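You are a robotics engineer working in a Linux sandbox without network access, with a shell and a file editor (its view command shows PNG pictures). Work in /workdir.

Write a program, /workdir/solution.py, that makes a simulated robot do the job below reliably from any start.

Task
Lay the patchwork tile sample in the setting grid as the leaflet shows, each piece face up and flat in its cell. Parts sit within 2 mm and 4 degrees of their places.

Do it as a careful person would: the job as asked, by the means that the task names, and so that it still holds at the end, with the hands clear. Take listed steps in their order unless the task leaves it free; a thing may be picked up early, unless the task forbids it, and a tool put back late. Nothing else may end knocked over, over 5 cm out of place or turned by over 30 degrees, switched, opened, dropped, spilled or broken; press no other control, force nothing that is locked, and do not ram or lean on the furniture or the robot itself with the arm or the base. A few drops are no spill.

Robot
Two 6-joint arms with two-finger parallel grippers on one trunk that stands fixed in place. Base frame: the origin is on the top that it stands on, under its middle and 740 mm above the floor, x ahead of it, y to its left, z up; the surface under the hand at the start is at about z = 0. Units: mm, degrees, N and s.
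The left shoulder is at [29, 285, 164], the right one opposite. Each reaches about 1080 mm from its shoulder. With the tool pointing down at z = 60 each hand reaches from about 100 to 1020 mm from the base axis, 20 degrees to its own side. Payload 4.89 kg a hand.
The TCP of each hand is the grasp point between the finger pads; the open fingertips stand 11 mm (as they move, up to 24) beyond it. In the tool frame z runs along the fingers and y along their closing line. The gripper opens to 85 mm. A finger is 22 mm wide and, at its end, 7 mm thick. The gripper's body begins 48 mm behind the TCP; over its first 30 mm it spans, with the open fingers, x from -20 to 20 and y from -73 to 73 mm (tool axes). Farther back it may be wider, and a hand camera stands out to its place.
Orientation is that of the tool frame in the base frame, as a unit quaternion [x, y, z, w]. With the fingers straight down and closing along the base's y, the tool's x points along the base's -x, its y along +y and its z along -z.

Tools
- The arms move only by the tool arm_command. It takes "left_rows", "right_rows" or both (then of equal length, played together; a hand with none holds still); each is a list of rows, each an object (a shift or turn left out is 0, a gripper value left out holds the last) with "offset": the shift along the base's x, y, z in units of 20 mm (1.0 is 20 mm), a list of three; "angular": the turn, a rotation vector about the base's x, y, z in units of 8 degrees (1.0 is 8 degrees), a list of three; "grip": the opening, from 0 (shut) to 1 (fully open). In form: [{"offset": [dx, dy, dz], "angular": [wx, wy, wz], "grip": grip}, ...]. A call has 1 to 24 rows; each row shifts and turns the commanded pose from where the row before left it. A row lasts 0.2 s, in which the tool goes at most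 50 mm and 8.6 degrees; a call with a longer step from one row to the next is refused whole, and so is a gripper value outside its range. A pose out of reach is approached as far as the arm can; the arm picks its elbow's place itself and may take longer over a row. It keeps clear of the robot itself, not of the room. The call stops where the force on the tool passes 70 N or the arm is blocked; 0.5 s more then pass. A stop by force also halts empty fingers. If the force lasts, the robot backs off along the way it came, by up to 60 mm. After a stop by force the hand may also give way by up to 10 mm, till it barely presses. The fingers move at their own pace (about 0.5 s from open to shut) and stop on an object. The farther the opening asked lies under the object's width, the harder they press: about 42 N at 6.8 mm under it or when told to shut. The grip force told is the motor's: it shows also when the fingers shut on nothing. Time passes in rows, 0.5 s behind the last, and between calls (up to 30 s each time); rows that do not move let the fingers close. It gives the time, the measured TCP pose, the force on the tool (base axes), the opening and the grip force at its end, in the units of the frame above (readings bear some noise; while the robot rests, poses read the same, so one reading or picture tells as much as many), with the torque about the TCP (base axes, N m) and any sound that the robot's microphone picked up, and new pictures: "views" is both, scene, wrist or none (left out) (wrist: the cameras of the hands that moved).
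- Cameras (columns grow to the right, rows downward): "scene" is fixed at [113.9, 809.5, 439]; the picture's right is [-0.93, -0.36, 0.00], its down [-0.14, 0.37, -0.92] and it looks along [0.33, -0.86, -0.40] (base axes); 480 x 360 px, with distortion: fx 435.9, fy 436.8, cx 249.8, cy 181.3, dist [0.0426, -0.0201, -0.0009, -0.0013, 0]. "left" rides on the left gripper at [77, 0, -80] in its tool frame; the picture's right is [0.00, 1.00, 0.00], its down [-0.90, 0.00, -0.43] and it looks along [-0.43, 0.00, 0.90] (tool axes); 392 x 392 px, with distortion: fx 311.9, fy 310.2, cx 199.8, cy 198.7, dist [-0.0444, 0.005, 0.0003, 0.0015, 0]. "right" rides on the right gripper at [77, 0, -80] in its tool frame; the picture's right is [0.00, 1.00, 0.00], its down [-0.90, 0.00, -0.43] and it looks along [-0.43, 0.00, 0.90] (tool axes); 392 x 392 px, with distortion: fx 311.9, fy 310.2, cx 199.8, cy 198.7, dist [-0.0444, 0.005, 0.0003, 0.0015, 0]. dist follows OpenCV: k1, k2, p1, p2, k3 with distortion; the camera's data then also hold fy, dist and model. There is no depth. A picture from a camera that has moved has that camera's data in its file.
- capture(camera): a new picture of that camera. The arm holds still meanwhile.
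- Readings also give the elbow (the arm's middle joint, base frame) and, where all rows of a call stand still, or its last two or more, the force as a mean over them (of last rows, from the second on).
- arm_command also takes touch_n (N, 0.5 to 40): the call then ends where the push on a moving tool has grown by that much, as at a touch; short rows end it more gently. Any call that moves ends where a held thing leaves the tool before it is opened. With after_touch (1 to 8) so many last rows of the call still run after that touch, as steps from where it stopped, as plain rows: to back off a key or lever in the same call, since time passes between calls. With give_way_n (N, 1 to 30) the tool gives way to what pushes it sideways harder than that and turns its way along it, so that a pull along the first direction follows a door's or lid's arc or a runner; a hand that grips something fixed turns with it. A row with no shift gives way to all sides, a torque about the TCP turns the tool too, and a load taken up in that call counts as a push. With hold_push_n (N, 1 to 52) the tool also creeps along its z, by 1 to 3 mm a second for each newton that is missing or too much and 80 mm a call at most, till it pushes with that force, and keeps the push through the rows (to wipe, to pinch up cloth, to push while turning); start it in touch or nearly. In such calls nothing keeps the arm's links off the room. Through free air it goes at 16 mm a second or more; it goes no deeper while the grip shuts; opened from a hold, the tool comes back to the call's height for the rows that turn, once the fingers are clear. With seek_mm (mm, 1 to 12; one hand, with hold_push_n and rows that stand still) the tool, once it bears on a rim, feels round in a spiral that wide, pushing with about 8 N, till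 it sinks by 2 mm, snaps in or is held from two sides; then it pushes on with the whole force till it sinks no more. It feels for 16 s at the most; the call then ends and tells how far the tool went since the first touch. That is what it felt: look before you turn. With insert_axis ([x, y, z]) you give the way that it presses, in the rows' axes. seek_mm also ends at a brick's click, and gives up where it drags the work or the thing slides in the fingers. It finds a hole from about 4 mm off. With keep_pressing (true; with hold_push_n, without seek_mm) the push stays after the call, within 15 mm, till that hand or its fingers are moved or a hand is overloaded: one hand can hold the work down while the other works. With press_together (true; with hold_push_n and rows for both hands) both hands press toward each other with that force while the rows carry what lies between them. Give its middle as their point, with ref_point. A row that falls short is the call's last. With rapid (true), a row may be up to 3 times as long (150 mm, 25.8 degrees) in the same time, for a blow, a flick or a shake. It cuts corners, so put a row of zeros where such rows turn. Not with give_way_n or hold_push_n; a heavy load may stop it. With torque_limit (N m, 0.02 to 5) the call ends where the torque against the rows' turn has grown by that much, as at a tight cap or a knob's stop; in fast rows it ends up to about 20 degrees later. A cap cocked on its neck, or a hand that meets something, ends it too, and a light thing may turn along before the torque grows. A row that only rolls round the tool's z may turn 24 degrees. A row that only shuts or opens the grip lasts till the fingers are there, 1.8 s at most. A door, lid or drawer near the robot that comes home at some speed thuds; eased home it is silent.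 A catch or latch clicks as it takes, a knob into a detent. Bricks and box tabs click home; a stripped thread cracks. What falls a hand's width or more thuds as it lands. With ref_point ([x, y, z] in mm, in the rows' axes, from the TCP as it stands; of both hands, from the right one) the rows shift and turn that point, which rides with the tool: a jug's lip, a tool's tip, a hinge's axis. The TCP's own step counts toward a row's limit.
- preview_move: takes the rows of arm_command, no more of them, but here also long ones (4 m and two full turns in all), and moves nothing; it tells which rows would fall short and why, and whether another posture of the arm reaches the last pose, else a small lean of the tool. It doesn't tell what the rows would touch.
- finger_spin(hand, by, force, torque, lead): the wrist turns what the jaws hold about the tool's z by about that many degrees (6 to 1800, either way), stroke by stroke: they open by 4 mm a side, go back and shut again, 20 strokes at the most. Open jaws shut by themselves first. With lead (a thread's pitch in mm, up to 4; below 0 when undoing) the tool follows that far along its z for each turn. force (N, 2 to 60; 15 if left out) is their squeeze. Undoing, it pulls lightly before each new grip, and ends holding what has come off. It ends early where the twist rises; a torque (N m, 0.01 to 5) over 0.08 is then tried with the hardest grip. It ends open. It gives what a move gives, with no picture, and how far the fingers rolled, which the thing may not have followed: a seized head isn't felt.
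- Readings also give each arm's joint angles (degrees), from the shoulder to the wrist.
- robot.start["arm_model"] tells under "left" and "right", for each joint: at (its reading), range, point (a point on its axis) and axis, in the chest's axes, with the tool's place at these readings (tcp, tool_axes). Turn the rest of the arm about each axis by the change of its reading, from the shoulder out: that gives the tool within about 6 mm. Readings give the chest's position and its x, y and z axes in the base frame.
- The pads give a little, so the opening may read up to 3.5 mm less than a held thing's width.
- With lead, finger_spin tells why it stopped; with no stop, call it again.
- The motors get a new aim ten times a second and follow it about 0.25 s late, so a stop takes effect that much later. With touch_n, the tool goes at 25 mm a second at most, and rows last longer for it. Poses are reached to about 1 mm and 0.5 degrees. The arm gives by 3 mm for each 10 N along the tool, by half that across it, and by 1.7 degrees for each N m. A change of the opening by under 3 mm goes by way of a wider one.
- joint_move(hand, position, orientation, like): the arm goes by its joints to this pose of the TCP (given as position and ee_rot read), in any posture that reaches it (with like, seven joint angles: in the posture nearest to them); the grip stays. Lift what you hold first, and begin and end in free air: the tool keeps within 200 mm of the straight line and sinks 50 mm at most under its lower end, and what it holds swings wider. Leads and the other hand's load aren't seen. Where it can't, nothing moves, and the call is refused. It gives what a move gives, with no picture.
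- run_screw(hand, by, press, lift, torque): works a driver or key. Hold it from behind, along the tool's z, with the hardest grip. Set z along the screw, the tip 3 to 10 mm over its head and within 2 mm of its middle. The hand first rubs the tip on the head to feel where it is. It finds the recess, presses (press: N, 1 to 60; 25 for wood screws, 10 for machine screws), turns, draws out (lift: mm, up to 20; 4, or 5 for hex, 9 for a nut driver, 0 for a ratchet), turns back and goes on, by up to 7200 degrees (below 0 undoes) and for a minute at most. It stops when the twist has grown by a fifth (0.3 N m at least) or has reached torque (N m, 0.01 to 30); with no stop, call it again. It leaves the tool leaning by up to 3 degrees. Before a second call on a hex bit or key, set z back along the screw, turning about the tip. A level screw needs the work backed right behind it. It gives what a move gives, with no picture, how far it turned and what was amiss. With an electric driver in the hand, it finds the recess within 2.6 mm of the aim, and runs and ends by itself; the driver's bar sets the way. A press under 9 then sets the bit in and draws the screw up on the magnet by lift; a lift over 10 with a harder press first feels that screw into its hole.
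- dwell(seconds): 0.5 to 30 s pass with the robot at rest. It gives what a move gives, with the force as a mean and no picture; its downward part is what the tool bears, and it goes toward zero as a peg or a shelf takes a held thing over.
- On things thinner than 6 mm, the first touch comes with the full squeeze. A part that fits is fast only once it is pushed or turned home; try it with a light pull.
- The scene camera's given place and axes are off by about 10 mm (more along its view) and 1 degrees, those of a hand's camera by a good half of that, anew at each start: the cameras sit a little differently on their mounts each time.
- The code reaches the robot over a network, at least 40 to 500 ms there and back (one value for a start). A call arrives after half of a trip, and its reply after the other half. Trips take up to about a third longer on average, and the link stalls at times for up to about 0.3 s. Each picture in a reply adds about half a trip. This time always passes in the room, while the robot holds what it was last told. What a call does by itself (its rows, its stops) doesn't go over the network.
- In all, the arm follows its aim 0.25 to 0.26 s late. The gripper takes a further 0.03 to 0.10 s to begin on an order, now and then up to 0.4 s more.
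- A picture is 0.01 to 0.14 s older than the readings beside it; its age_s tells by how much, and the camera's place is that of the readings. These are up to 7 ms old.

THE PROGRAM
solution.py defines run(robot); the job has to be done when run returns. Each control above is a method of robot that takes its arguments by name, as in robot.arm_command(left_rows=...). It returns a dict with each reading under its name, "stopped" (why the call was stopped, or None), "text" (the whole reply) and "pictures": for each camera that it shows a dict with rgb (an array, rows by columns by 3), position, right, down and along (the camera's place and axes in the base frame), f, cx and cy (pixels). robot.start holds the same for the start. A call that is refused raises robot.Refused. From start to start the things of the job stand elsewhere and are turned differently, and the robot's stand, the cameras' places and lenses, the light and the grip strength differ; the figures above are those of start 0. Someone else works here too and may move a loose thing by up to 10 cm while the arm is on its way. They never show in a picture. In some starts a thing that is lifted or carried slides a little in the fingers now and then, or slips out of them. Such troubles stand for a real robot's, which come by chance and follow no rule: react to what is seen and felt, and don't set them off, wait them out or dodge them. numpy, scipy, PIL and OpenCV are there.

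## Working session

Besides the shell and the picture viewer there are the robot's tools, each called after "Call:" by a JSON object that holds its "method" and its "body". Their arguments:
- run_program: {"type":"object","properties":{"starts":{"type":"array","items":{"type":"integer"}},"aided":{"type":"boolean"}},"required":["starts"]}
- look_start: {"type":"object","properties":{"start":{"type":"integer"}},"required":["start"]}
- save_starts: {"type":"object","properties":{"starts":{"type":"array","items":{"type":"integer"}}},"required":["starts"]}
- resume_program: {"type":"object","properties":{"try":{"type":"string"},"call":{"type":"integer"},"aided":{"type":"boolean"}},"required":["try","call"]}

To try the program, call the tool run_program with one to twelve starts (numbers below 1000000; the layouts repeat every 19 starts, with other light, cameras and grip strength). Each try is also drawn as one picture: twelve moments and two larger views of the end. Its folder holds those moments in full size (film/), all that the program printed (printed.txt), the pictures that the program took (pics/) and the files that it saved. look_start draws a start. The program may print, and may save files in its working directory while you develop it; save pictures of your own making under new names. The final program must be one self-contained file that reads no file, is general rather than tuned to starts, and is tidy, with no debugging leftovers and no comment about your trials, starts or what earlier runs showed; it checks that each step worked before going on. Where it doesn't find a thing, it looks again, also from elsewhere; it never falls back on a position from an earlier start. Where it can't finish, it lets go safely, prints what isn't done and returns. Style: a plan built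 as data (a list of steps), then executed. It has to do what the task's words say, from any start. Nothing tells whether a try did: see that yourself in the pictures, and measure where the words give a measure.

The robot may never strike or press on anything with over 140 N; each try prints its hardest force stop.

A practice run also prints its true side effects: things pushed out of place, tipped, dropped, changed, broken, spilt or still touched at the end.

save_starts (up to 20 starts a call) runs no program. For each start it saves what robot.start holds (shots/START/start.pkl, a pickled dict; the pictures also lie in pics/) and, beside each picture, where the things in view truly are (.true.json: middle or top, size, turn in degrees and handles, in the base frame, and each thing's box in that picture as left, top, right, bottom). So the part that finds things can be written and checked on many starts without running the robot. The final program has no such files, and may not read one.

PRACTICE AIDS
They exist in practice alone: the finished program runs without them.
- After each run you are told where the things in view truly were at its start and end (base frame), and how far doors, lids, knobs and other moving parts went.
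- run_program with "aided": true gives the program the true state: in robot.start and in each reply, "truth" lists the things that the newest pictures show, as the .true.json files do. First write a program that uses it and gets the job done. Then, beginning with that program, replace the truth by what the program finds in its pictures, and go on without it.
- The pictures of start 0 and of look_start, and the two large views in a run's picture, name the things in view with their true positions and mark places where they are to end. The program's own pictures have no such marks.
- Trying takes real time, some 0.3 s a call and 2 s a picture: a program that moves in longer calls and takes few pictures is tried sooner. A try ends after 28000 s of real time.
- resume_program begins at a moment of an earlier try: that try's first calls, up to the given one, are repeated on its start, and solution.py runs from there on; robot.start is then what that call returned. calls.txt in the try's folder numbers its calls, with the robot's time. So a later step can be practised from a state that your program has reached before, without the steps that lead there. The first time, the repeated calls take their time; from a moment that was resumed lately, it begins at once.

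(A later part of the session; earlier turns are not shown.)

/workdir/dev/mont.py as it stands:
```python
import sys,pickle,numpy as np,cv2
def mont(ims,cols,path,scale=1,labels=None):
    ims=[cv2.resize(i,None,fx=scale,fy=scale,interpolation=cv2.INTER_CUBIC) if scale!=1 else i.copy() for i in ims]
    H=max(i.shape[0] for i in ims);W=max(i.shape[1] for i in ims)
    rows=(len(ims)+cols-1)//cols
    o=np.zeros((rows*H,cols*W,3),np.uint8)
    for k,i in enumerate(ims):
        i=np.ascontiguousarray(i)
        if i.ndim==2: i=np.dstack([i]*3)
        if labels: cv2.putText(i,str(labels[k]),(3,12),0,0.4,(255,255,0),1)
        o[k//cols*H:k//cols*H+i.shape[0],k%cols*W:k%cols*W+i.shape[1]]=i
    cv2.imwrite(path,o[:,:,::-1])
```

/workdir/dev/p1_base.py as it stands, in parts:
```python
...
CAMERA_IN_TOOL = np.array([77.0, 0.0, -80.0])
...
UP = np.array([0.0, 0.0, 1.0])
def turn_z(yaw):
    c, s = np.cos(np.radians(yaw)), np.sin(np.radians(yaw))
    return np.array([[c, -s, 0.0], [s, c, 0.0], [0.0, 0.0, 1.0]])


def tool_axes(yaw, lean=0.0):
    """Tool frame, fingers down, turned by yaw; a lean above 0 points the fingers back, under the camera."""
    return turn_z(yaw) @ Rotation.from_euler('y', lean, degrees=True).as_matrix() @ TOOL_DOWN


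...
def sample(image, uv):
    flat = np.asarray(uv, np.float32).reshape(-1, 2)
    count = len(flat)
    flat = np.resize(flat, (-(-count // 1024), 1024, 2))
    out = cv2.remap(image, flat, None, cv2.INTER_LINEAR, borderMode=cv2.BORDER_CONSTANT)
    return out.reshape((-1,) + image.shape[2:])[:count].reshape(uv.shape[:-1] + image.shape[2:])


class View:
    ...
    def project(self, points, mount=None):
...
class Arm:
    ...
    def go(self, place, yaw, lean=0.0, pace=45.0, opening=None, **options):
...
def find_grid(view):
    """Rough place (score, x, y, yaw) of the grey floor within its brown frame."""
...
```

```bash
cd /workdir && cat > dev/data.py <<'E'
import pickle,glob,re,numpy as np
def folder(s): return 'runs/009_start0' if s==0 else (f'runs/010_start{s}' if s<10 else f'runs/011_start{s}')
def load(s): return pickle.load(open(folder(s)+'/log.pkl','rb'))
def truth(log):
    out=[]
    for l in log:
        for t in l['truth'] or []:
            if 'centre' in t and not any(np.linalg.norm(np.array(t['centre'])-o['centre'])<3 and o['name']==t['name'] for o in out): out.append(t)
    return out
E
python3 - <<'E'
import sys;sys.path.insert(0,'dev')
from data import *
from mont import *
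ims=[]
for s in range(19):
    L=load(s)
    ims+=[l['pic']['rgb'][::-1,::-1] for l in L if l['tag']=='leaflet']
    if s==0:
        for t in truth(L): print(t)
mont(ims,5,'tmp/a.png',1,list(range(19)))
E
```

```text
{'name': 'star tile', 'centre': [350.0, 285.0, 13.0], 'size': [50.0, 50.0, 14.0], 'yaw': -92.0, 'tilt': 0, 'foot_top_z': [6.0, 20.0]}
{'name': 'flower tile', 'centre': [148.0, 196.0, 7.0], 'size': [50.0, 50.0, 14.0], 'yaw': -132.0, 'tilt': 0, 'foot_top_z': [0.0, 14.0]}
{'name': 'diamond tile', 'centre': [431.0, 247.0, 13.0], 'size': [50.0, 50.0, 14.0], 'yaw': 49.0, 'tilt': 0, 'foot_top_z': [6.0, 20.0]}
{'name': 'diamond tile', 'centre': [350.0, 203.0, 13.0], 'size': [50.0, 50.0, 14.0], 'yaw': -92.0, 'tilt': 0, 'foot_top_z': [6.0, 20.0]}
{'name': 'scroll tile', 'centre': [265.0, 307.0, 13.0], 'size': [50.0, 50.0, 14.0], 'yaw': -151.0, 'tilt': 0, 'foot_top_z': [6.0, 20.0]}
{'name': 'wheel tile', 'centre': [268.0, 203.0, 13.0], 'size': [50.0, 50.0, 14.0], 'yaw': -88.0, 'tilt': 0, 'foot_top_z': [6.0, 20.0]}
{'name': 'flower tile', 'centre': [172.0, 84.0, 7.0], 'size': [50.0, 50.0, 14.0], 'yaw': -153.0, 'tilt': 0, 'foot_top_z': [0.0, 14.0]}
{'name': 'wheel tile', 'centre': [621.0, 331.0, 7.0], 'size': [50.0, 50.0, 14.0], 'yaw': -84.0, 'tilt': 0, 'foot_top_z': [0.0, 14.0]}
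{'name': 'star tile', 'centre': [350.0, 367.0, 13.0], 'size': [50.0, 50.0, 14.0], 'yaw': -88.0, 'tilt': 0, 'foot_top_z': [6.0, 20.0]}
{'name': 'border strip', 'centre': [382.0, -199.0, 13.0], 'size': [24.0, 158.0, 14.0], 'yaw': -90.0, 'tilt': 0, 'foot_top_z': [6.0, 20.0]}
{'name': 'corner piece', 'centre': [212.0, -433.0, 7.0], 'size': [24.0, 24.0, 14.0], 'yaw': -32.0, 'tilt': 0, 'foot_top_z': [0.0, 14.0]}
{'name': 'border strip', 'centre': [382.0, -256.0, 13.0], 'size': [24.0, 158.0, 14.0], 'yaw': -90.0, 'tilt': 0, 'foot_top_z': [6.0, 20.0]}
{'name': 'corner piece', 'centre': [393.0, -431.0, 7.0], 'size': [24.0, 24.0, 14.0], 'yaw': 175.0, 'tilt': 0, 'foot_top_z': [0.0, 14.0]}
{'name': 'border strip', 'centre': [382.0, -313.0, 13.0], 'size': [24.0, 158.0, 14.0], 'yaw': -90.0, 'tilt': 0, 'foot_top_z': [6.0, 20.0]}
{'name': 'corner piece', 'centre': [156.0, -109.0, 7.0], 'size': [24.0, 24.0, 14.0], 'yaw': -1.0, 'tilt': 0, 'foot_top_z': [0.0, 14.0]}
{'name': 'border strip', 'centre': [382.0, -370.0, 13.0], 'size': [24.0, 158.0, 14.0], 'yaw': -90.0, 'tilt': 0, 'foot_top_z': [6.0, 20.0]}
```

View /workdir/tmp/a.png

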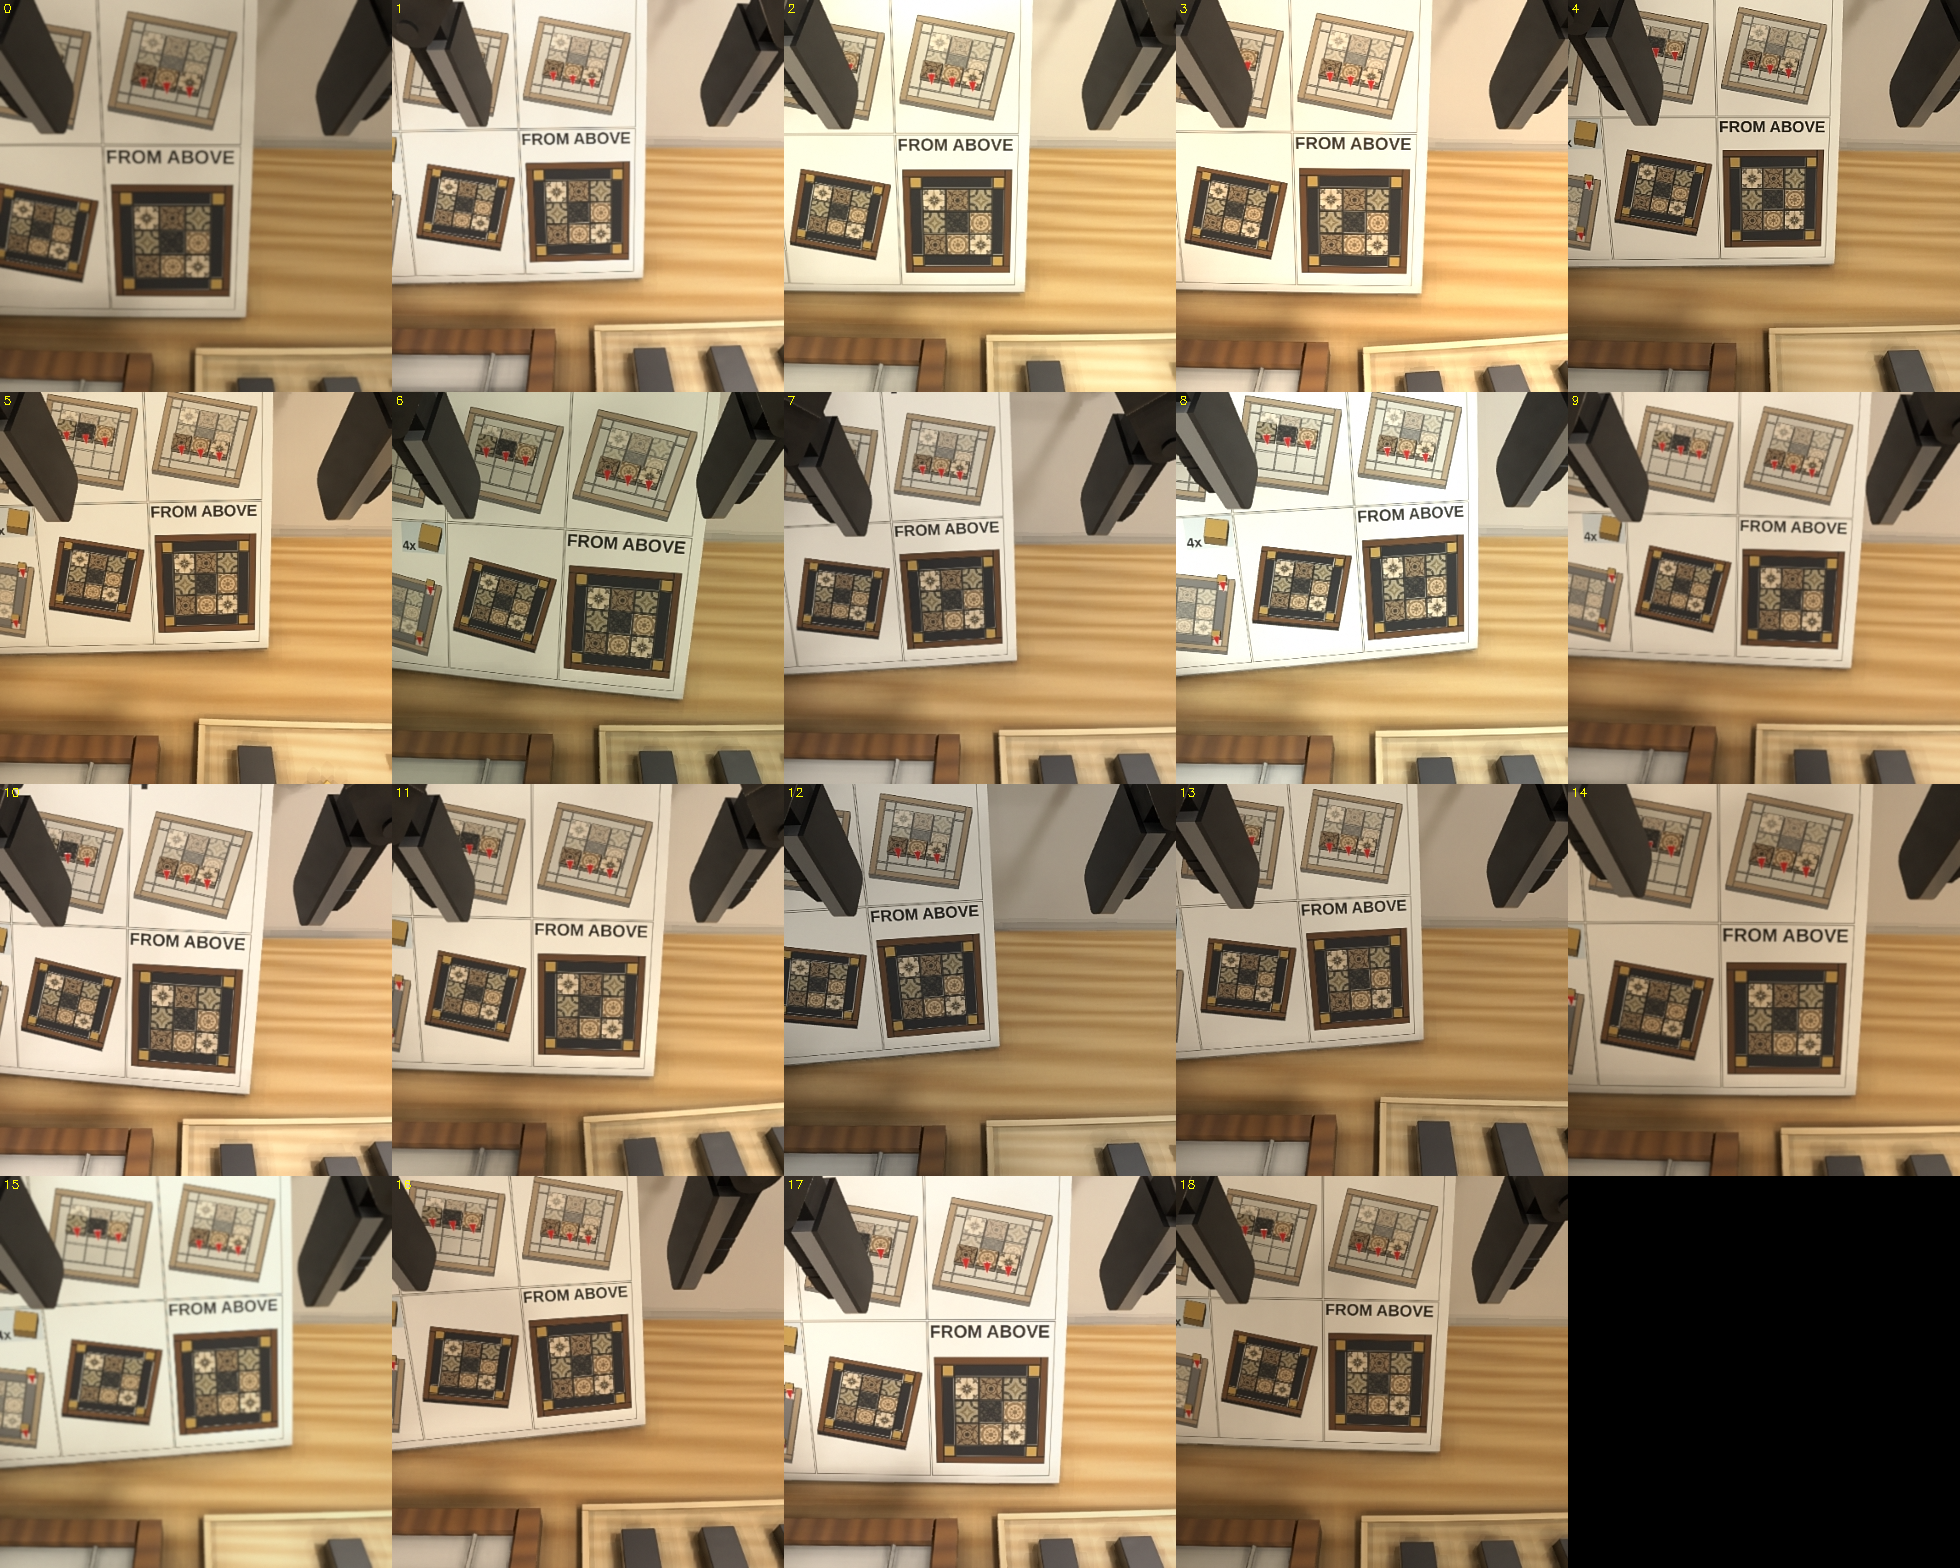

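```bash
cd /workdir && python3 - <<'E'
import sys;sys.path.insert(0,'dev')
from data import *
from mont import *
from scipy.spatial.transform import Rotation as R
np.set_printoptions(precision=1,suppress=True,linewidth=200)
for s in range(19):
    L=load(s)
    o=[]
    for cam in ('left','right'):
        l=[l for l in L if l['cam']==cam][0];p=l['pic']
        A=np.array([p['right'],p['down'],p['along']]).T
        T=l['axes'].T@A
        o.append((l['axes'].T@(np.array(p['position'])-l['place']),round(np.degrees(np.arctan2(-T[0,2],T[2,2])),1),round(T[1,2]*57.3,1),round(p['f']),p['rgb'].shape[0]))
    print(s,o)
L=pickle.load(open('runs/003_start0/log.pkl','rb'))
ims=[l['pic']['rgb'] for l in L if l['tag']=='tray'][:3]+[l['pic']['rgb'] for l in L if l['tag']=='grid'][:1]
mont(ims,2,'tmp/a.png',2)
E
```

```text
0 [(array([ 77.9,  -0.2, -80.3]), np.float64(25.4), np.float64(0.0), 312, 392), (array([ 76.6,   0.4, -80.1]), np.float64(25.5), np.float64(0.1), 312, 392)]
1 [(array([ 76.1,  -0.4, -81.2]), np.float64(25.4), np.float64(-0.1), 312, 392), (array([ 77.3,  -0.2, -80.3]), np.float64(25.4), np.float64(0.1), 312, 392)]
2 [(array([ 77.4,  -0.2, -80.8]), np.float64(25.3), np.float64(-0.1), 312, 392), (array([ 77. ,   0.3, -79.8]), np.float64(25.6), np.float64(0.0), 312, 392)]
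3 [(array([ 78.4,   0.2, -80.3]), np.float64(25.4), np.float64(-0.2), 312, 392), (array([ 77.1,   0.4, -80.1]), np.float64(25.5), np.float64(-0.1), 312, 392)]
4 [(array([ 77.8,  -0.6, -80.5]), np.float64(25.4), np.float64(-0.1), 312, 392), (array([ 77. ,   0.6, -79.7]), np.float64(25.5), np.float64(-0.0), 312, 392)]
5 [(array([ 76.8,  -0.2, -81. ]), np.float64(25.4), np.float64(-0.3), 312, 392), (array([ 77.1,  -0.1, -79.1]), np.float64(25.5), np.float64(0.0), 312, 392)]
6 [(array([ 76.6,   1.6, -80.9]), np.float64(25.4), np.float64(-0.1), 312, 392), (array([ 76.7,  -0.1, -80. ]), np.float64(25.5), np.float64(0.1), 312, 392)]
7 [(array([ 76.3,   0.9, -81.1]), np.float64(25.4), np.float64(0.1), 312, 392), (array([ 76.8,  -0.6, -80.1]), np.float64(25.6), np.float64(0.1), 312, 392)]
8 [(array([ 76.6,   1.3, -80.7]), np.float64(25.4), np.float64(-0.1), 312, 392), (array([ 76.8,  -0.3, -80.1]), np.float64(25.5), np.float64(0.1), 312, 392)]
9 [(array([ 77.9,  -0.2, -80.5]), np.float64(25.3), np.float64(-0.2), 312, 392), (array([ 77.4,   0.4, -79.8]), np.float64(25.5), np.float64(0.1), 312, 392)]
10 [(array([ 76.7,   0.9, -80.7]), np.float64(25.5), np.float64(-0.0), 312, 392), (array([ 76.8,  -0.4, -80.2]), np.float64(25.5), np.float64(0.1), 312, 392)]
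11 [(array([ 77.6,  -1. , -80.4]), np.float64(25.4), np.float64(-0.0), 312, 392), (array([ 77.6,   0.3, -79.7]), np.float64(25.5), np.float64(-0.1), 312, 392)]
12 [(array([ 75.9,  -0.1, -81.4]), np.float64(25.5), np.float64(-0.1), 312, 392), (array([ 77. ,  -0.9, -79.9]), np.float64(25.4), np.float64(-0.0), 312, 392)]
13 [(array([ 76. ,   0.6, -81. ]), np.float64(25.4), np.float64(0.2), 312, 392), (array([ 76.2,  -0.8, -80.1]), np.float64(25.6), np.float64(0.1), 312, 392)]
14 [(array([ 78. ,   1.1, -80.2]), np.float64(25.4), np.float64(-0.2), 312, 392), (array([ 76.9,  -0.5, -79.7]), np.float64(25.4), np.float64(0.2), 312, 392)]
15 [(array([ 78.1,   0.5, -80.4]), np.float64(25.4), np.float64(-0.0), 312, 392), (array([ 76.9,   0.1, -80.3]), np.float64(25.5), np.float64(0.1), 312, 392)]
16 [(array([ 76.9,  -1. , -80.9]), np.float64(25.4), np.float64(0.1), 312, 392), (array([ 76.6,  -0.8, -80.4]), np.float64(25.4), np.float64(0.3), 312, 392)]
17 [(array([ 78. ,   0.5, -80.3]), np.float64(25.4), np.float64(-0.2), 312, 392), (array([ 76.4,  -0. , -80.2]), np.float64(25.3), np.float64(0.0), 312, 392)]
18 [(array([ 77.7,  -0.5, -80.7]), np.float64(25.4), np.float64(-0.3), 312, 392), (array([ 77.2,  -0.4, -81. ]), np.float64(25.4), np.float64(0.4), 312, 392)]
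```

View /workdir/tmp/a.png

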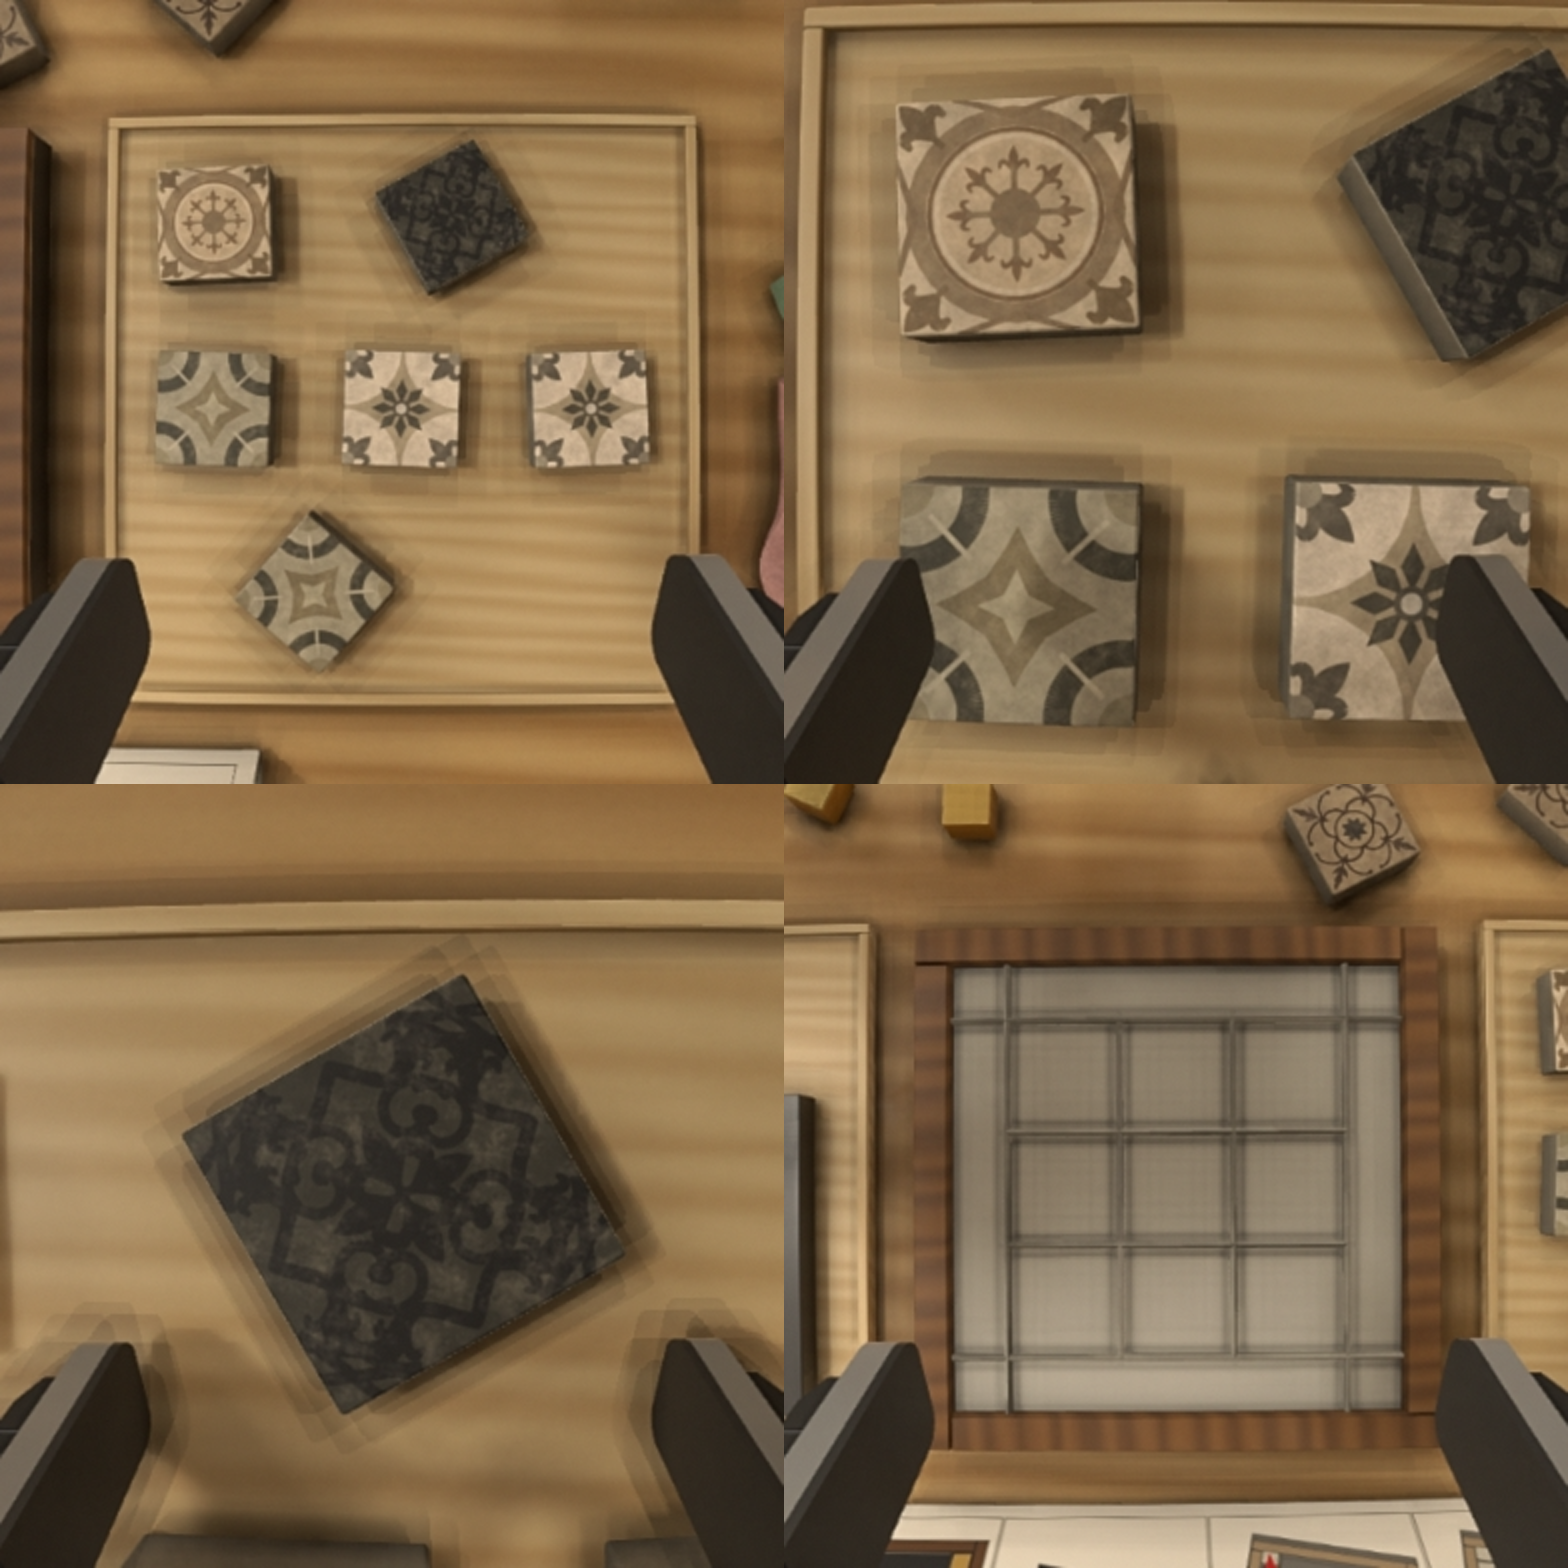

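```bash
cd /workdir && python3 - <<'E'
import sys;sys.path.insert(0,'dev')
from data import *
np.set_printoptions(precision=2,suppress=True,linewidth=200)
for s in (0,3,6):
    L=load(s)
    for l in L:
        if l['cam']!='left': continue
        p=l['pic']
        A=np.array([p['right'],p['down'],p['along']]).T
        from scipy.spatial.transform import Rotation as R
        T=R.from_matrix(l['axes'].T@A)
        N=np.array([[0,1,0],[-.9026,0,-.4305],[-.4305,0,.9026]]).T
        print(s,l['tag'],l['place'],l['axes'].T@(np.array(p['position'])-l['place']),(T*R.from_matrix(N).inv()).as_rotvec(degrees=True),p.get('age_s'))
E
sed -n 1,12p runs/010_start3/printed.txt; cat runs/010_start3/calls.txt | head -12
```

```text
0 first [354.5   0.7 275.3] [ 77.89  -0.21 -80.32] [ 0.04  0.09 -0.08] 0.127
0 cal [369.1  -4.8 185.4] [ 78.41  -0.27 -80.34] [-0.03 -0.05 -0.04] 0.136
0 cal [356.   -3.9 162.1] [ 76.27  -1.09 -81.06] [-0.02  0.02 -0.02] 0.128
0 cal [322.5  -5.8 149.1] [ 77.9   -0.52 -81.3 ] [0.07 0.07 0.11] 0.139
0 cal [357.2  -0.4 157.3] [ 78.04   1.06 -80.46] [-0.04 -0.    0.05] 0.132
0 survey [250.   75.2 274.2] [ 78.28  -0.43 -80.07] [ 0.02  0.11 -0.11] 0.137
0 survey [296.8 301.4 270.7] [ 77.86  -0.92 -79.46] [-0.15  0.25  0.01] 0.135
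0 survey [379.6 325.1 274. ] [ 79.14  -0.99 -79.98] [-0.24 -0.23 -0.19] 0.121
0 survey [516.  344.  267.4] [ 78.41  -0.63 -80.55] [-0.07 -0.08 -0.06] 0.131
3 first [354.9  -0.4 272.9] [ 78.4    0.15 -80.27] [ 0.2   0.12 -0.02] 0.042
3 cal [362.1 -55.6 183.2] [ 78.58   0.16 -80.36] [ 0.2   0.01 -0.01] 0.042
3 cal [350.1 -53.8 162.6] [ 76.52  -1.66 -80.84] [-0.05 -0.08 -0.11] 0.027
3 cal [315.2 -55.4 149.9] [ 77.92  -0.56 -80.69] [-0.   -0.01 -0.12] 0.046
3 cal [351.8 -50.3 156.3] [ 77.85   0.98 -80.56] [-0.06  0.14  0.02] 0.029
3 survey [243.3  25.9 272.7] [ 78.32  -0.58 -79.94] [-0.02  0.03 -0.04] 0.034
3 survey [296.5 300.5 271.5] [ 78.42  -0.71 -79.49] [-0.13 -0.    0.08] 0.035
3 survey [372.7 273.7 276.1] [ 78.97  -0.16 -80.11] [0.16 0.01 0.01] 0.043
3 survey [510.8 295.2 264.4] [ 78.69  -0.17 -80.32] [ 0.11 -0.07 -0.02] 0.045
6 first [355.9  -0.5 277.1] [ 76.58   1.56 -80.86] [ 0.16  0.12 -0.02] 0.026
6 cal [376.1  44.2 184.8] [ 76.94   1.31 -80.75] [-0.07 -0.07 -0.04] 0.04
6 cal [360.   45.6 161. ] [ 78.37  -0.18 -80.25] [-0.11  0.08 -0.09] 0.034
6 cal [326.8  45.2 149.2] [ 76.63   1.41 -80.65] [-0.01 -0.06  0.03] 0.042
6 cal [362.7  49.3 156.7] [ 76.28   0.11 -81.05] [ 0.01 -0.1   0.1 ] 0.026
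6 survey [255.4 123.3 271. ] [ 76.83   0.79 -81.37] [-0.02  0.13 -0.1 ] 0.039
6 survey [296.4 302.1 272. ] [ 77.38   0.36 -81.09] [-0.28 -0.06 -0.04] 0.022
6 survey [385.7 377.6 277.3] [ 77.31   0.86 -80.9 ] [-0.14 -0.18 -0.01] 0.037
6 survey [522.7 395.  267.9] [ 76.76   1.35 -80.61] [-0.   -0.22  0.  ] 0.046
[  0.6  348.4  -55.35  -1.  ]
left MISS [400.         244.65001624 260.        ] [402.  243.5 255.8] None
left MISS [400. 450. 260.] [398.9 455.9 259.8] None
right MISS [ 510.33768946 -405.34998376  267.84447008] [ 514.1 -404.5  266.6] None
right MISS [ 471.99450724 -205.34998376  210.03698319] [ 468.8 -208.2  209.7] None
1 1.0 s arm_command
2 2.6 s arm_command
3 3.9 s arm_command
4 5.3 s arm_command
5 5.4 s capture
6 6.9 s arm_command
7 8.1 s arm_command
8 8.2 s capture
9 11.7 s arm_command
10 11.9 s capture
11 15.4 s arm_command
12 15.5 s capture
```

```bash
cd /workdir && cat > dev/t_cal.py <<'E'
import sys;sys.path.insert(0,'dev')
from data import *
exec(open('dev/p1_base.py').read())
np.set_printoptions(precision=2,suppress=True,linewidth=200)
N=np.array([[0,1,0],[-np.cos(np.radians(25.5)),0,-np.sin(np.radians(25.5))],[-np.sin(np.radians(25.5)),0,np.cos(np.radians(25.5))]]).T
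def rim(g,half):
    t=np.linspace(-104,104,53); t=t[np.abs(np.abs(t)-81)>4]
    P=[];O=[]
    for k in range(4):
        A=turn_z(g[2]+90*k)
        P.append(np.array([g[0],g[1],18.])+half*A[:,0]+t[:,None]*A[:,1]); O.append(np.tile(A[:,0],(len(t),1)))
    return np.vstack(P),np.vstack(O)
def measure(v,mount,g,half,rng):
    P,O=rim(g,half)
    uv=v.project(P,mount); t=v.project(P+np.cross(O,UP),mount)-uv; t/=np.linalg.norm(t,axis=1)[:,None]
    n=np.stack([-t[:,1],t[:,0]],1); n*=np.sign(((v.project(P+O,mount)-uv)*n).sum(1))[:,None]
    s=np.arange(-rng,rng+.01,.5)
    im=cv2.GaussianBlur(v.rgb[...,2],(0,0),.8)
    q=uv[:,None]+s[None,:,None]*n[:,None]
    d=sum(sample(im,q-.5*n[:,None]+k*t[:,None])-sample(im,q+.5*n[:,None]+k*t[:,None]) for k in (-1.3,0,1.3))/3
    i=d[:,1:-1].argmax(1)+1; r=np.arange(len(i))
    a,b,c=d[r,i-1],d[r,i],d[r,i+1]
    off=s[i]+.25*(a-c)/(a-2*b+c-1e-9)
    ok=(sample(v.valid,q).min(1)>.99)&(b>5)&(b>=a)&(b>=c)
    return ok,uv+off[:,None]*n,n
def calib(V,g,half=None):
    x=np.r_[np.zeros(6),g,107.3]
    for rng in (16,8,3,3):
        M=[measure(v,x[:6],x[6:9],x[9],rng) for v in V]
        def res(x):
            P,_=rim(x[6:9],x[9])
            return np.concatenate([((v.project(P[ok],x[:6])-m[ok])*n[ok]).sum(1) for v,(ok,m,n) in zip(V,M)]+[x[:3]/30,x[3:6]/3,[(x[9]-107.3)*(100 if half else .1)]])
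        o=least_squares(res,x,loss='soft_l1',f_scale=.3,x_scale='jac'); x=o.x
    return x,np.median(np.abs(o.fun)),len(o.fun)
if __name__=='__main__':
  out={}
  for s in range(19):
    L=load(s); T=[t for t in truth(L) if 'grid' in t['name']]
    g=max(find_grid(View(l['pic'],np.zeros(6))) for l in L if l['tag']=='first')[1:]
    if not T:
        import json
        T=[t for f in glob.glob(f'shots/{s}/**/*.true.json',recursive=True) for t in json.load(open(f)) if 'grid' in t['name']]
    print(s,T[0]['centre'][:2] if T else None,T[0]['yaw'] if T else None)
    for cam in ('left','right'):
        line=''
        for src in (0,1):
            V=[]
            for l in L:
                if l['cam']==cam and l['tag']=='cal':
                    p=dict(l['pic'])
                    if src:
                        A=l['axes']@N; p.update(position=l['place']+l['axes']@CAMERA_IN_TOOL,right=A[:,0],down=A[:,1],along=A[:,2])
                    V.append(View(p,np.zeros(6)))
            x,r,n=calib(V,g)
            line+=f' {x[6:]} {r:.2f}'
            if not src: out[s,cam]=x; line=f'{x[:6]}'+line
        print('  ',cam[0],line)
  pickle.dump(out,open('tmp/cal.pkl','wb'))
E
time python3 dev/t_cal.py
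```

```text
Traceback (most recent call last):
  File "/workdir/dev/t_cal.py", line 42, in <module>
    T=[t for f in glob.glob(f'shots/{s}/**/*.true.json',recursive=True) for t in json.load(open(f)) if 'grid' in t['name']]
                                                                                                                 ~^^^^^^^^
TypeError: string indices must be integers, not 'str'

real	0m2.032s
user	0m1.764s
sys	0m0.320s
```

```bash
cd /workdir && python3 - <<'E'
import json,glob
for f in glob.glob('shots/3/**/*.true.json',recursive=True):
    j=json.load(open(f)); print(f,{k:(v if not isinstance(v,list) else len(v)) for k,v in j.items()})
    for k,v in j.items():
        if isinstance(v,list): print([ (t['name']) for t in v if isinstance(t,dict)])
import sys;sys.path.insert(0,'dev')
from data import *
L=load(3)
print(set(t['name'] for l in L for t in l['truth']))
for t in truth(L):
    if 'tile' not in t['name'] and 'strip' not in t['name'] and 'corner' not in t['name']: print(t)
E
ls runs/010_start3
```

```text
shots/3/pics/000_scene.true.json {'time_s': 0.0, 'things': 16}
['flower tile', 'diamond tile', 'diamond tile', 'scroll tile', 'wheel tile', 'flower tile', 'wheel tile', 'star tile', 'border strip', 'corner piece', 'border strip', 'corner piece', 'border strip', 'border strip', 'corner piece', 'tile leaflet']
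shots/3/pics/000_right.true.json {'time_s': 0.0, 'things': 16}
['flower tile', 'diamond tile', 'diamond tile', 'scroll tile', 'wheel tile', 'flower tile', 'wheel tile', 'star tile', 'border strip', 'corner piece', 'border strip', 'corner piece', 'border strip', 'border strip', 'corner piece', 'tile leaflet']
shots/3/pics/000_left.true.json {'time_s': 0.0, 'things': 16}
['flower tile', 'diamond tile', 'diamond tile', 'scroll tile', 'wheel tile', 'flower tile', 'wheel tile', 'star tile', 'border strip', 'corner piece', 'border strip', 'corner piece', 'border strip', 'border strip', 'corner piece', 'tile leaflet']
{'star tile', 'scroll tile', 'border strip', 'flower tile', 'fingertip towel', 'wheel tile', 'setting grid', 'diamond tile', 'blue pyjama top', 'corner piece'}
{'name': 'setting grid', 'centre': [350.0, -55.0, 12.0], 'size': [250.0, 250.0, 23.0], 'yaw': -90.0, 'tilt': 0, 'foot_top_z': [0.0, 23.0]}
{'name': 'blue pyjama top', 'centre': [324.0, -600.0, 29.0], 'corners': [[226.0, -605.0, 6.0], [298.0, -706.0, 2.0], [420.0, -635.0, 2.0], [331.0, -502.0, 36.0]], 'top_z': 91.0}
{'name': 'fingertip towel', 'centre': [454.0, 479.0, 19.0], 'corners': [[334.0, 417.0, 3.0], [496.0, 403.0, 18.0], [546.0, 474.0, 3.0], [453.0, 584.0, 16.0]], 'top_z': 56.0}
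calls.txt
film
film.png
log.pkl
pics
printed.txt
solution.py
```

```bash
cd /workdir && sed -i "s/for t in json.load(open(f)) if/for t in json.load(open(f))['things'] if/" dev/t_cal.py && time python3 dev/t_cal.py
```

```text
0 None None
   l [ 0.79 -2.55 14.74  0.31  0.02  1.06] [348.91  -5.44  -0.65 107.23] 0.11 [349.99  -5.05   0.7  107.24] 0.07
   r [ 0.55  4.32 11.24  0.43  0.3  -0.41] [349.9   -4.43   0.02 106.75] 0.12 [349.94  -5.02   0.28 108.17] 0.14
1 None None
   l [ 0.52 -1.36 -8.96 -0.63  0.11  0.74] [350.63  44.67  -0.23 109.12] 0.06 [349.75  44.74   0.24 109.68] 0.12
   r [  6.94  -4.57 -11.39  -0.51  -0.55   0.28] [349.5   44.88  -0.02 109.02] 0.12 [350.07  45.17   0.9  107.56] 0.09
2 None None
   l [-2.73 -3.15  0.35 -0.03 -0.24  0.01] [348.99  44.73   0.17 107.72] 0.09 [349.99  45.01   0.46 109.12] 0.13
   r [-2.97 -0.64  1.39 -0.29  0.3  -0.67] [349.92  45.5    0.47 107.29] 0.07 [350.04  44.93   0.06 109.01] 0.10
3 [350.0, -55.0] -90.0
   l [-3.15  0.26 -1.62  0.01  0.3   0.36] [348.75 -55.65  -0.35 109.48] 0.12 [350.07 -55.05  -0.75 106.48] 0.23
   r [ 1.18  0.02  4.76 -0.17 -0.18 -0.54] [349.83 -54.94   0.4  108.65] 0.13 [349.83 -54.81   0.14 108.81] 0.15
4 None None
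   l [ 0.06  1.04  3.32  0.37 -0.59  0.2 ] [348.87  44.3   -0.25 107.86] 0.10 [350.14  44.96   0.01 107.31] 0.11
   r [ 7.89 -2.55  2.09 -0.7  -0.38  0.15] [349.49  45.78  -0.39 107.76] 0.07 [349.96  45.14  -0.48 108.37] 0.08
5 None None
   l [ 5.3   2.17 -1.36  0.   -0.31 -0.15] [350.66  44.2   -0.26 108.54] 0.10 [349.76  45.     0.32 106.94] 0.12
   r [2.32 2.46 9.63 0.59 0.25 0.3 ] [349.6   44.79   0.02 106.9 ] 0.09 [350.17  45.12   0.83 109.19] 0.18
6 None None
   l [ 2.82 -4.56  6.51  0.49 -0.09 -0.36] [350.57  46.14   0.33 108.15] 0.09 [349.71  44.71   0.66 108.18] 0.07
   r [ 1.09 -1.14 -3.43  0.49  0.44  0.05] [350.6   44.8    0.08 107.31] 0.08 [350.13  44.89   0.66 107.48] 0.13
7 [350.0, -155.0] -90.0
   l [-1.17  0.88  2.79  0.17 -0.95 -0.09] [ 351.26 -153.38    0.08  108.31] 0.16 [ 350.06 -155.02    0.19  110.4 ] 0.14
   r [-0.92  2.86 -9.73 -0.25  0.63  0.04] [ 350.51 -154.78    0.17  108.28] 0.11 [ 350.07 -155.04   -0.31  108.55] 0.18
8 None None
   l [ 0.03  1.74 12.18  0.58  0.13  0.24] [350.32 -53.7    0.12 106.9 ] 0.08 [350.02 -54.65  -0.3  107.07] 0.12
   r [ 3.07 -2.73  7.7   0.23  0.27  0.04] [350.52 -54.82   0.44 107.64] 0.10 [349.79 -54.83   0.23 108.36] 0.24
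9 None None
   l [ 3.58 -0.74  1.34 -0.37  0.15 -0.34] [299.12  44.48  -0.12 110.25] 0.21 [299.93  45.19  -0.36 111.83] 0.18
   r [-2.89 -1.48 -5.82 -0.29  0.7  -0.6 ] [299.51  45.46  -0.07 108.86] 0.13 [299.73  45.03  -0.05 108.46] 0.19
10 None None
   l [ 0.45 -1.65 -4.05 -0.22  0.13 -0.43] [ 350.3  -154.22    0.44  108.58] 0.11 [ 349.97 -154.76    0.12  109.58] 0.15
   r [-2.72  2.62 -0.6  -0.82 -0.28  0.13] [ 350.18 -155.12    0.31  107.67] 0.12 [ 349.8  -154.78    0.33  108.13] 0.14
11 None None
   l [-1.27 -6.68 -0.07 -0.32  0.11 -0.23] [349.06 143.69   0.35 109.72] 0.16 [349.93 144.98   0.08 108.2 ] 0.12
   r [ 3.16  3.17 -4.82  0.2  -1.08  0.03] [349.38 145.07  -0.13 107.65] 0.24 [349.79 145.37  -0.22 108.38] 0.13
12 None None
   l [-2.61 -4.11  7.98 -0.25 -0.29  0.5 ] [351.3   44.43   0.2  107.46] 0.10 [349.83  44.8    0.03 107.92] 0.18
   r [-0.13  0.95  1.64  0.32 -0.05  0.39] [349.79  44.41   0.14 106.65] 0.08 [350.13  45.05  -0.14 106.88] 0.18
13 [350.0, -155.0] -90.0
   l [-1.13  3.77  2.26 -0.41  0.41 -0.25] [ 351.08 -154.1     0.08  109.18] 0.08 [ 349.72 -155.06   -0.02  108.77] 0.12
   r [ 2.76 -1.15  3.75  0.15 -0.05  0.31] [ 350.36 -155.5    -0.12  106.91] 0.10 [ 349.7  -154.87   -0.14  108.81] 0.26
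14 None None
   l [-4.97 -2.3  -1.17 -0.03 -0.12 -0.6 ] [348.55  45.16   0.28 109.08] 0.12 [349.9   44.85  -0.22 106.96] 0.26
   r [ 5.53 -4.31 11.36 -0.62  0.03 -0.64] [349.98  45.3    0.24 108.03] 0.12 [350.54  45.07   2.24 107.87] 0.24
15 [300.0, -5.0] -90.0
   l [-7.03 -5.06  6.95 -0.45  0.29  0.17] [298.53  -4.84  -0.19 108.91] 0.11 [300.02  -5.11   0.39 109.28] 0.09
   r [-4.3   0.36  4.23 -0.54  0.31  0.08] [300.13  -4.7    0.21 108.39] 0.15 [299.94  -4.98   0.18 108.47] 0.16
16 [350.0, -155.0] -90.0
   l [-4.17  2.46 -3.52 -0.3  -0.63 -0.25] [ 350.08 -155.81   -0.15  107.47] 0.09 [ 349.95 -154.95    0.43  106.8 ] 0.12
   r [-10.06  -3.98   4.01   0.27  -0.42   0.6 ] [ 349.75 -154.86   -0.31  107.55] 0.11 [ 350.25 -154.81    1.18  108.26] 0.12
17 [300.0, -5.0] -90.0
   l [-6.14  0.79 -2.34 -0.05  0.17 -0.11] [298.7   -5.67  -0.32 109.95] 0.16 [300.02  -4.99  -0.29 107.97] 0.17
   r [ 3.69  1.12  3.23 -0.61  0.49  0.56] [300.    -5.02   0.08 107.09] 0.10 [300.01  -4.85   0.95 107.74] 0.10
18 None None
   l [ 0.21 -8.18  0.08  0.01  0.55 -0.03] [349.47 -55.97  -0.08 109.01] 0.11 [349.77 -55.05  -0.04 108.12] 0.19
   r [-1.35 -1.75 -4.86  0.07  0.03  0.24] [349.45 -54.82  -0.19 108.23] 0.12 [349.52 -55.09   0.12 109.67] 0.29
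real	0m56.700s
user	0m55.656s
sys	0m0.950s
```

```bash
cd /workdir && python3 - <<'E'
import sys;sys.path.insert(0,'dev')
from data import *
exec(open('dev/p1_base.py').read())
np.set_printoptions(precision=2,suppress=True,linewidth=200)
N=np.array([[0,1,0],[-np.cos(np.radians(25.5)),0,-np.sin(np.radians(25.5))],[-np.sin(np.radians(25.5)),0,np.cos(np.radians(25.5))]]).T
for s in (0,3,6,11):
    L=load(s); g=[float(v) for v in open(folder(s)+'/printed.txt').read().split(']')[sum(l['tag']=='first' for l in L)-1].split('[')[-1].split()]
    _,gx,gy,_=g
    cmd=[]
    for sg in (1,-1):
        for yaw,lean,back,z in ((0,25.5,0,290),(-sg*110,15,35,260),(0,0,90,230),(sg*70,20,20,260)):
            cmd.append((np.array([gx,gy,z])-turn_z(yaw)@[back+20,0,0],yaw,lean))
        cmd+=[([gx-140,gy+sg*80,380],0,25.5),([290,sg*300,380],0,40),([gx-10,gy+sg*330,380],0,25.5),([gx+100,gy+sg*350,360],0,10)]
    for l,(c,yaw,lean) in list(zip([l for l in L if l['tag'] in('cal','survey')],cmd))[:8]:
        p=l['pic'];A=tool_axes(yaw,lean)
        G=np.array([p['right'],p['down'],p['along']]).T
        print(s,l['cam'][0],'cam-cmd',np.array(p['position'])-c,Rotation.from_matrix(G@(A@N).T).as_rotvec(degrees=True),'tcp-cmd',l['place']-(c-A@CAMERA_IN_TOOL),Rotation.from_matrix(l['axes']@A.T).as_rotvec(degrees=True))
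E
```

```text
0 l cam-cmd [-1.25  0.88  1.7 ] [-0.04 -0.01  0.15] tcp-cmd [-0.21  1.08  0.76] [-0.09  0.04  0.14]
0 l cam-cmd [-0.16 -0.1   0.3 ] [ 0.19 -0.06  0.06] tcp-cmd [ 1.3   0.73 -0.7 ] [ 0.17 -0.03  0.04]
0 l cam-cmd [ 0.35 -0.92  0.4 ] [0.16 0.07 0.01] tcp-cmd [ 1.25  0.08 -0.9 ] [0.23 0.   0.11]
0 l cam-cmd [-0.17  0.67 -0.3 ] [-0.19 -0.14  0.13] tcp-cmd [ 1.24  0.79 -1.19] [-0.2  -0.15  0.19]
0 l cam-cmd [-0.35  1.08  0.2 ] [-0.13  0.15 -0.09] tcp-cmd [ 0.69  1.08 -0.44] [-0.16  0.04 -0.2 ]
0 l cam-cmd [-2.   1.   1.6] [-0.17  0.13  0.12] tcp-cmd [-0.76  1.4   1.48] [-0.28 -0.12  0.23]
0 l cam-cmd [-0.95  0.18  0.5 ] [0.19 0.15 0.09] tcp-cmd [ 0.29  0.98 -0.64] [-0.11  0.38  0.03]
0 l cam-cmd [-0.95 -0.92  0.7 ] [0.2  0.25 0.04] tcp-cmd [-0.19 -0.12 -0.44] [ 0.11  0.33 -0.01]
3 l cam-cmd [-2.8  -0.55 -0.5 ] [ 0.14 -0.09 -0.09] tcp-cmd [-1.36 -0.25 -1.44] [ 0.31 -0.09 -0.19]
3 l cam-cmd [-0.41  0.17  0.5 ] [-0.08 -0.02 -0.02] tcp-cmd [ 1.25  0.3  -0.2 ] [ 0.02  0.02 -0.12]
3 l cam-cmd [-0.8  -0.45  0.9 ] [-0.11  0.22  0.12] tcp-cmd [-0.2  -0.05 -0.1 ] [-0.11  0.23  0.  ]
3 l cam-cmd [ 0.38  0.14 -1.4 ] [-0.16 -0.08  0.14] tcp-cmd [ 1.69  0.36 -2.19] [-0.04 -0.18  0.19]
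3 l cam-cmd [-1.3   1.05 -1.4 ] [-0.19  0.07  0.08] tcp-cmd [-0.16  1.25 -1.94] [-0.22  0.04  0.05]
3 l cam-cmd [-2.5  0.2  2.8] [-0.17 -0.02 -0.07] tcp-cmd [-1.06  0.5   2.28] [-0.22 -0.01  0.08]
3 l cam-cmd [-2.2  -0.95  2.5 ] [-0.11  0.17 -0.3 ] tcp-cmd [-0.76 -0.95  1.46] [ 0.04  0.15 -0.36]
3 l cam-cmd [-0.8   0.55 -2.6 ] [-0.22  0.14  0.05] tcp-cmd [ 0.46  0.55 -3.44] [-0.11  0.21  0.01]
6 l cam-cmd [2.18 0.82 0.9 ] [-0.03  0.09  0.03] tcp-cmd [ 1.52 -0.68  0.16] [-0.11  0.15  0.03]
6 l cam-cmd [ 0.27  0.54 -1.1 ] [ 0.12 -0.22 -0.07] tcp-cmd [ 0.03 -0.53 -1.8 ] [ 0.08 -0.08 -0.13]
6 l cam-cmd [ 0.48  1.42 -0.3 ] [ 0.01 -0.18  0.2 ] tcp-cmd [ 0.28  0.32 -0.8 ] [ 0.   -0.11  0.23]
6 l cam-cmd [ 2.56  1.31 -0.7 ] [-0.3   0.25  0.26] tcp-cmd [ 1.47 -0.27 -1.79] [-0.37  0.33  0.35]
6 l cam-cmd [ 1.18 -0.98 -2.6 ] [ 0.18 -0.08  0.06] tcp-cmd [ 0.82 -1.58 -3.64] [ 0.11 -0.21 -0.03]
6 l cam-cmd [0.  3.4 3.9] [-0.26  0.33  0.16] tcp-cmd [-1.16  2.1   2.78] [-0.5   0.39  0.3 ]
6 l cam-cmd [2.18 4.12 3.9 ] [-0.26  0.33  0.28] tcp-cmd [1.12 2.72 2.66] [-0.4   0.52  0.32]
6 l cam-cmd [2.48 1.72 1.2 ] [-0.32  0.34  0.26] tcp-cmd [1.24 0.12 0.06] [-0.32  0.55  0.26]
11 l cam-cmd [-0.3  -0.83  0.  ] [0.01 0.05 0.05] tcp-cmd [ 0.34 -0.03 -0.84] [0.14 0.04 0.09]
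11 l cam-cmd [ 0.19 -0.81  0.7 ] [-0.15  0.04  0.17] tcp-cmd [ 1.05 -0.08  0.  ] [-0.05  0.07  0.21]
11 l cam-cmd [-0.1  -1.13  0.3 ] [ 0.07 -0.09  0.08] tcp-cmd [ 0.3  -0.03  0.3 ] [ 0.11 -0.34  0.  ]
11 l cam-cmd [0.58 0.06 1.2 ] [-0.25  0.34 -0.13] tcp-cmd [0.79 0.48 0.31] [-0.13  0.28 -0.14]
11 l cam-cmd [-0.8   0.57  0.  ] [-0.04 -0.14 -0.15] tcp-cmd [-0.36  1.47 -0.44] [-0.05 -0.32 -0.22]
11 l cam-cmd [-0.3  0.1 -0.4] [-0.15  0.08  0.23] tcp-cmd [ 0.24  1.1  -1.12] [-0.14 -0.01  0.29]
11 l cam-cmd [-1.   -0.13 -0.3 ] [-0.44  0.31 -0.05] tcp-cmd [-1.06  0.17 -1.14] [-0.47  0.15 -0.01]
11 l cam-cmd [-0.7  -1.43 -0.6 ] [ 0.1   0.27 -0.05] tcp-cmd [-0.64 -0.23 -1.74] [ 0.34  0.33 -0.03]
```

```bash
cd /workdir
cat > dev/exp1.py <<'E'
def run(robot):
    np.set_printoptions(precision=2,suppress=True,linewidth=200)
    L=Arm(robot,'left')
    L.go([min(L.place[0],400),L.place[1],275],0)
    aim=L.aim.copy()
    def move(d,prof,tag,**kw):
        nonlocal aim
        d=np.array(d,float)
        r=robot.arm_command(left_rows=[{'offset':(d*p/20).tolist()} for p in prof],**kw)
        aim=aim+d
        print(tag,d,'err',np.array(r['left_position'])-aim,round(r['clock'],1))
    def ease(n):
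        t=np.linspace(0,1,n+1); return np.diff(1-(1-t)**3*(1+3*t))
    move([350,45,150]-aim,np.ones(6)/6,'lin')
    r=robot.dwell(seconds=2); print('dwell',np.array(r['left_position'])-aim)
    for prof,tag in ((np.ones(3)/3,'lin'),(ease(6),'ease6'),(ease(12),'ease12')):
        for d in ([0,0,-80],[0,80,0],[-80,0,0],[80,-80,80]): move(d,prof,tag)
    move([0,0,-80],ease(8),'e')
    for ax in range(3):
        for st in (.5,.5,.5,.5,-.5,-.5,-.5,-.5):
            move(np.eye(3)[ax]*st,[1],'s')
    r=robot.dwell(seconds=3); print('dwell',np.array(r['left_position'])-aim)
E
cat dev/p1_base.py dev/exp1.py > solution.py
```

```text
(no output)
```

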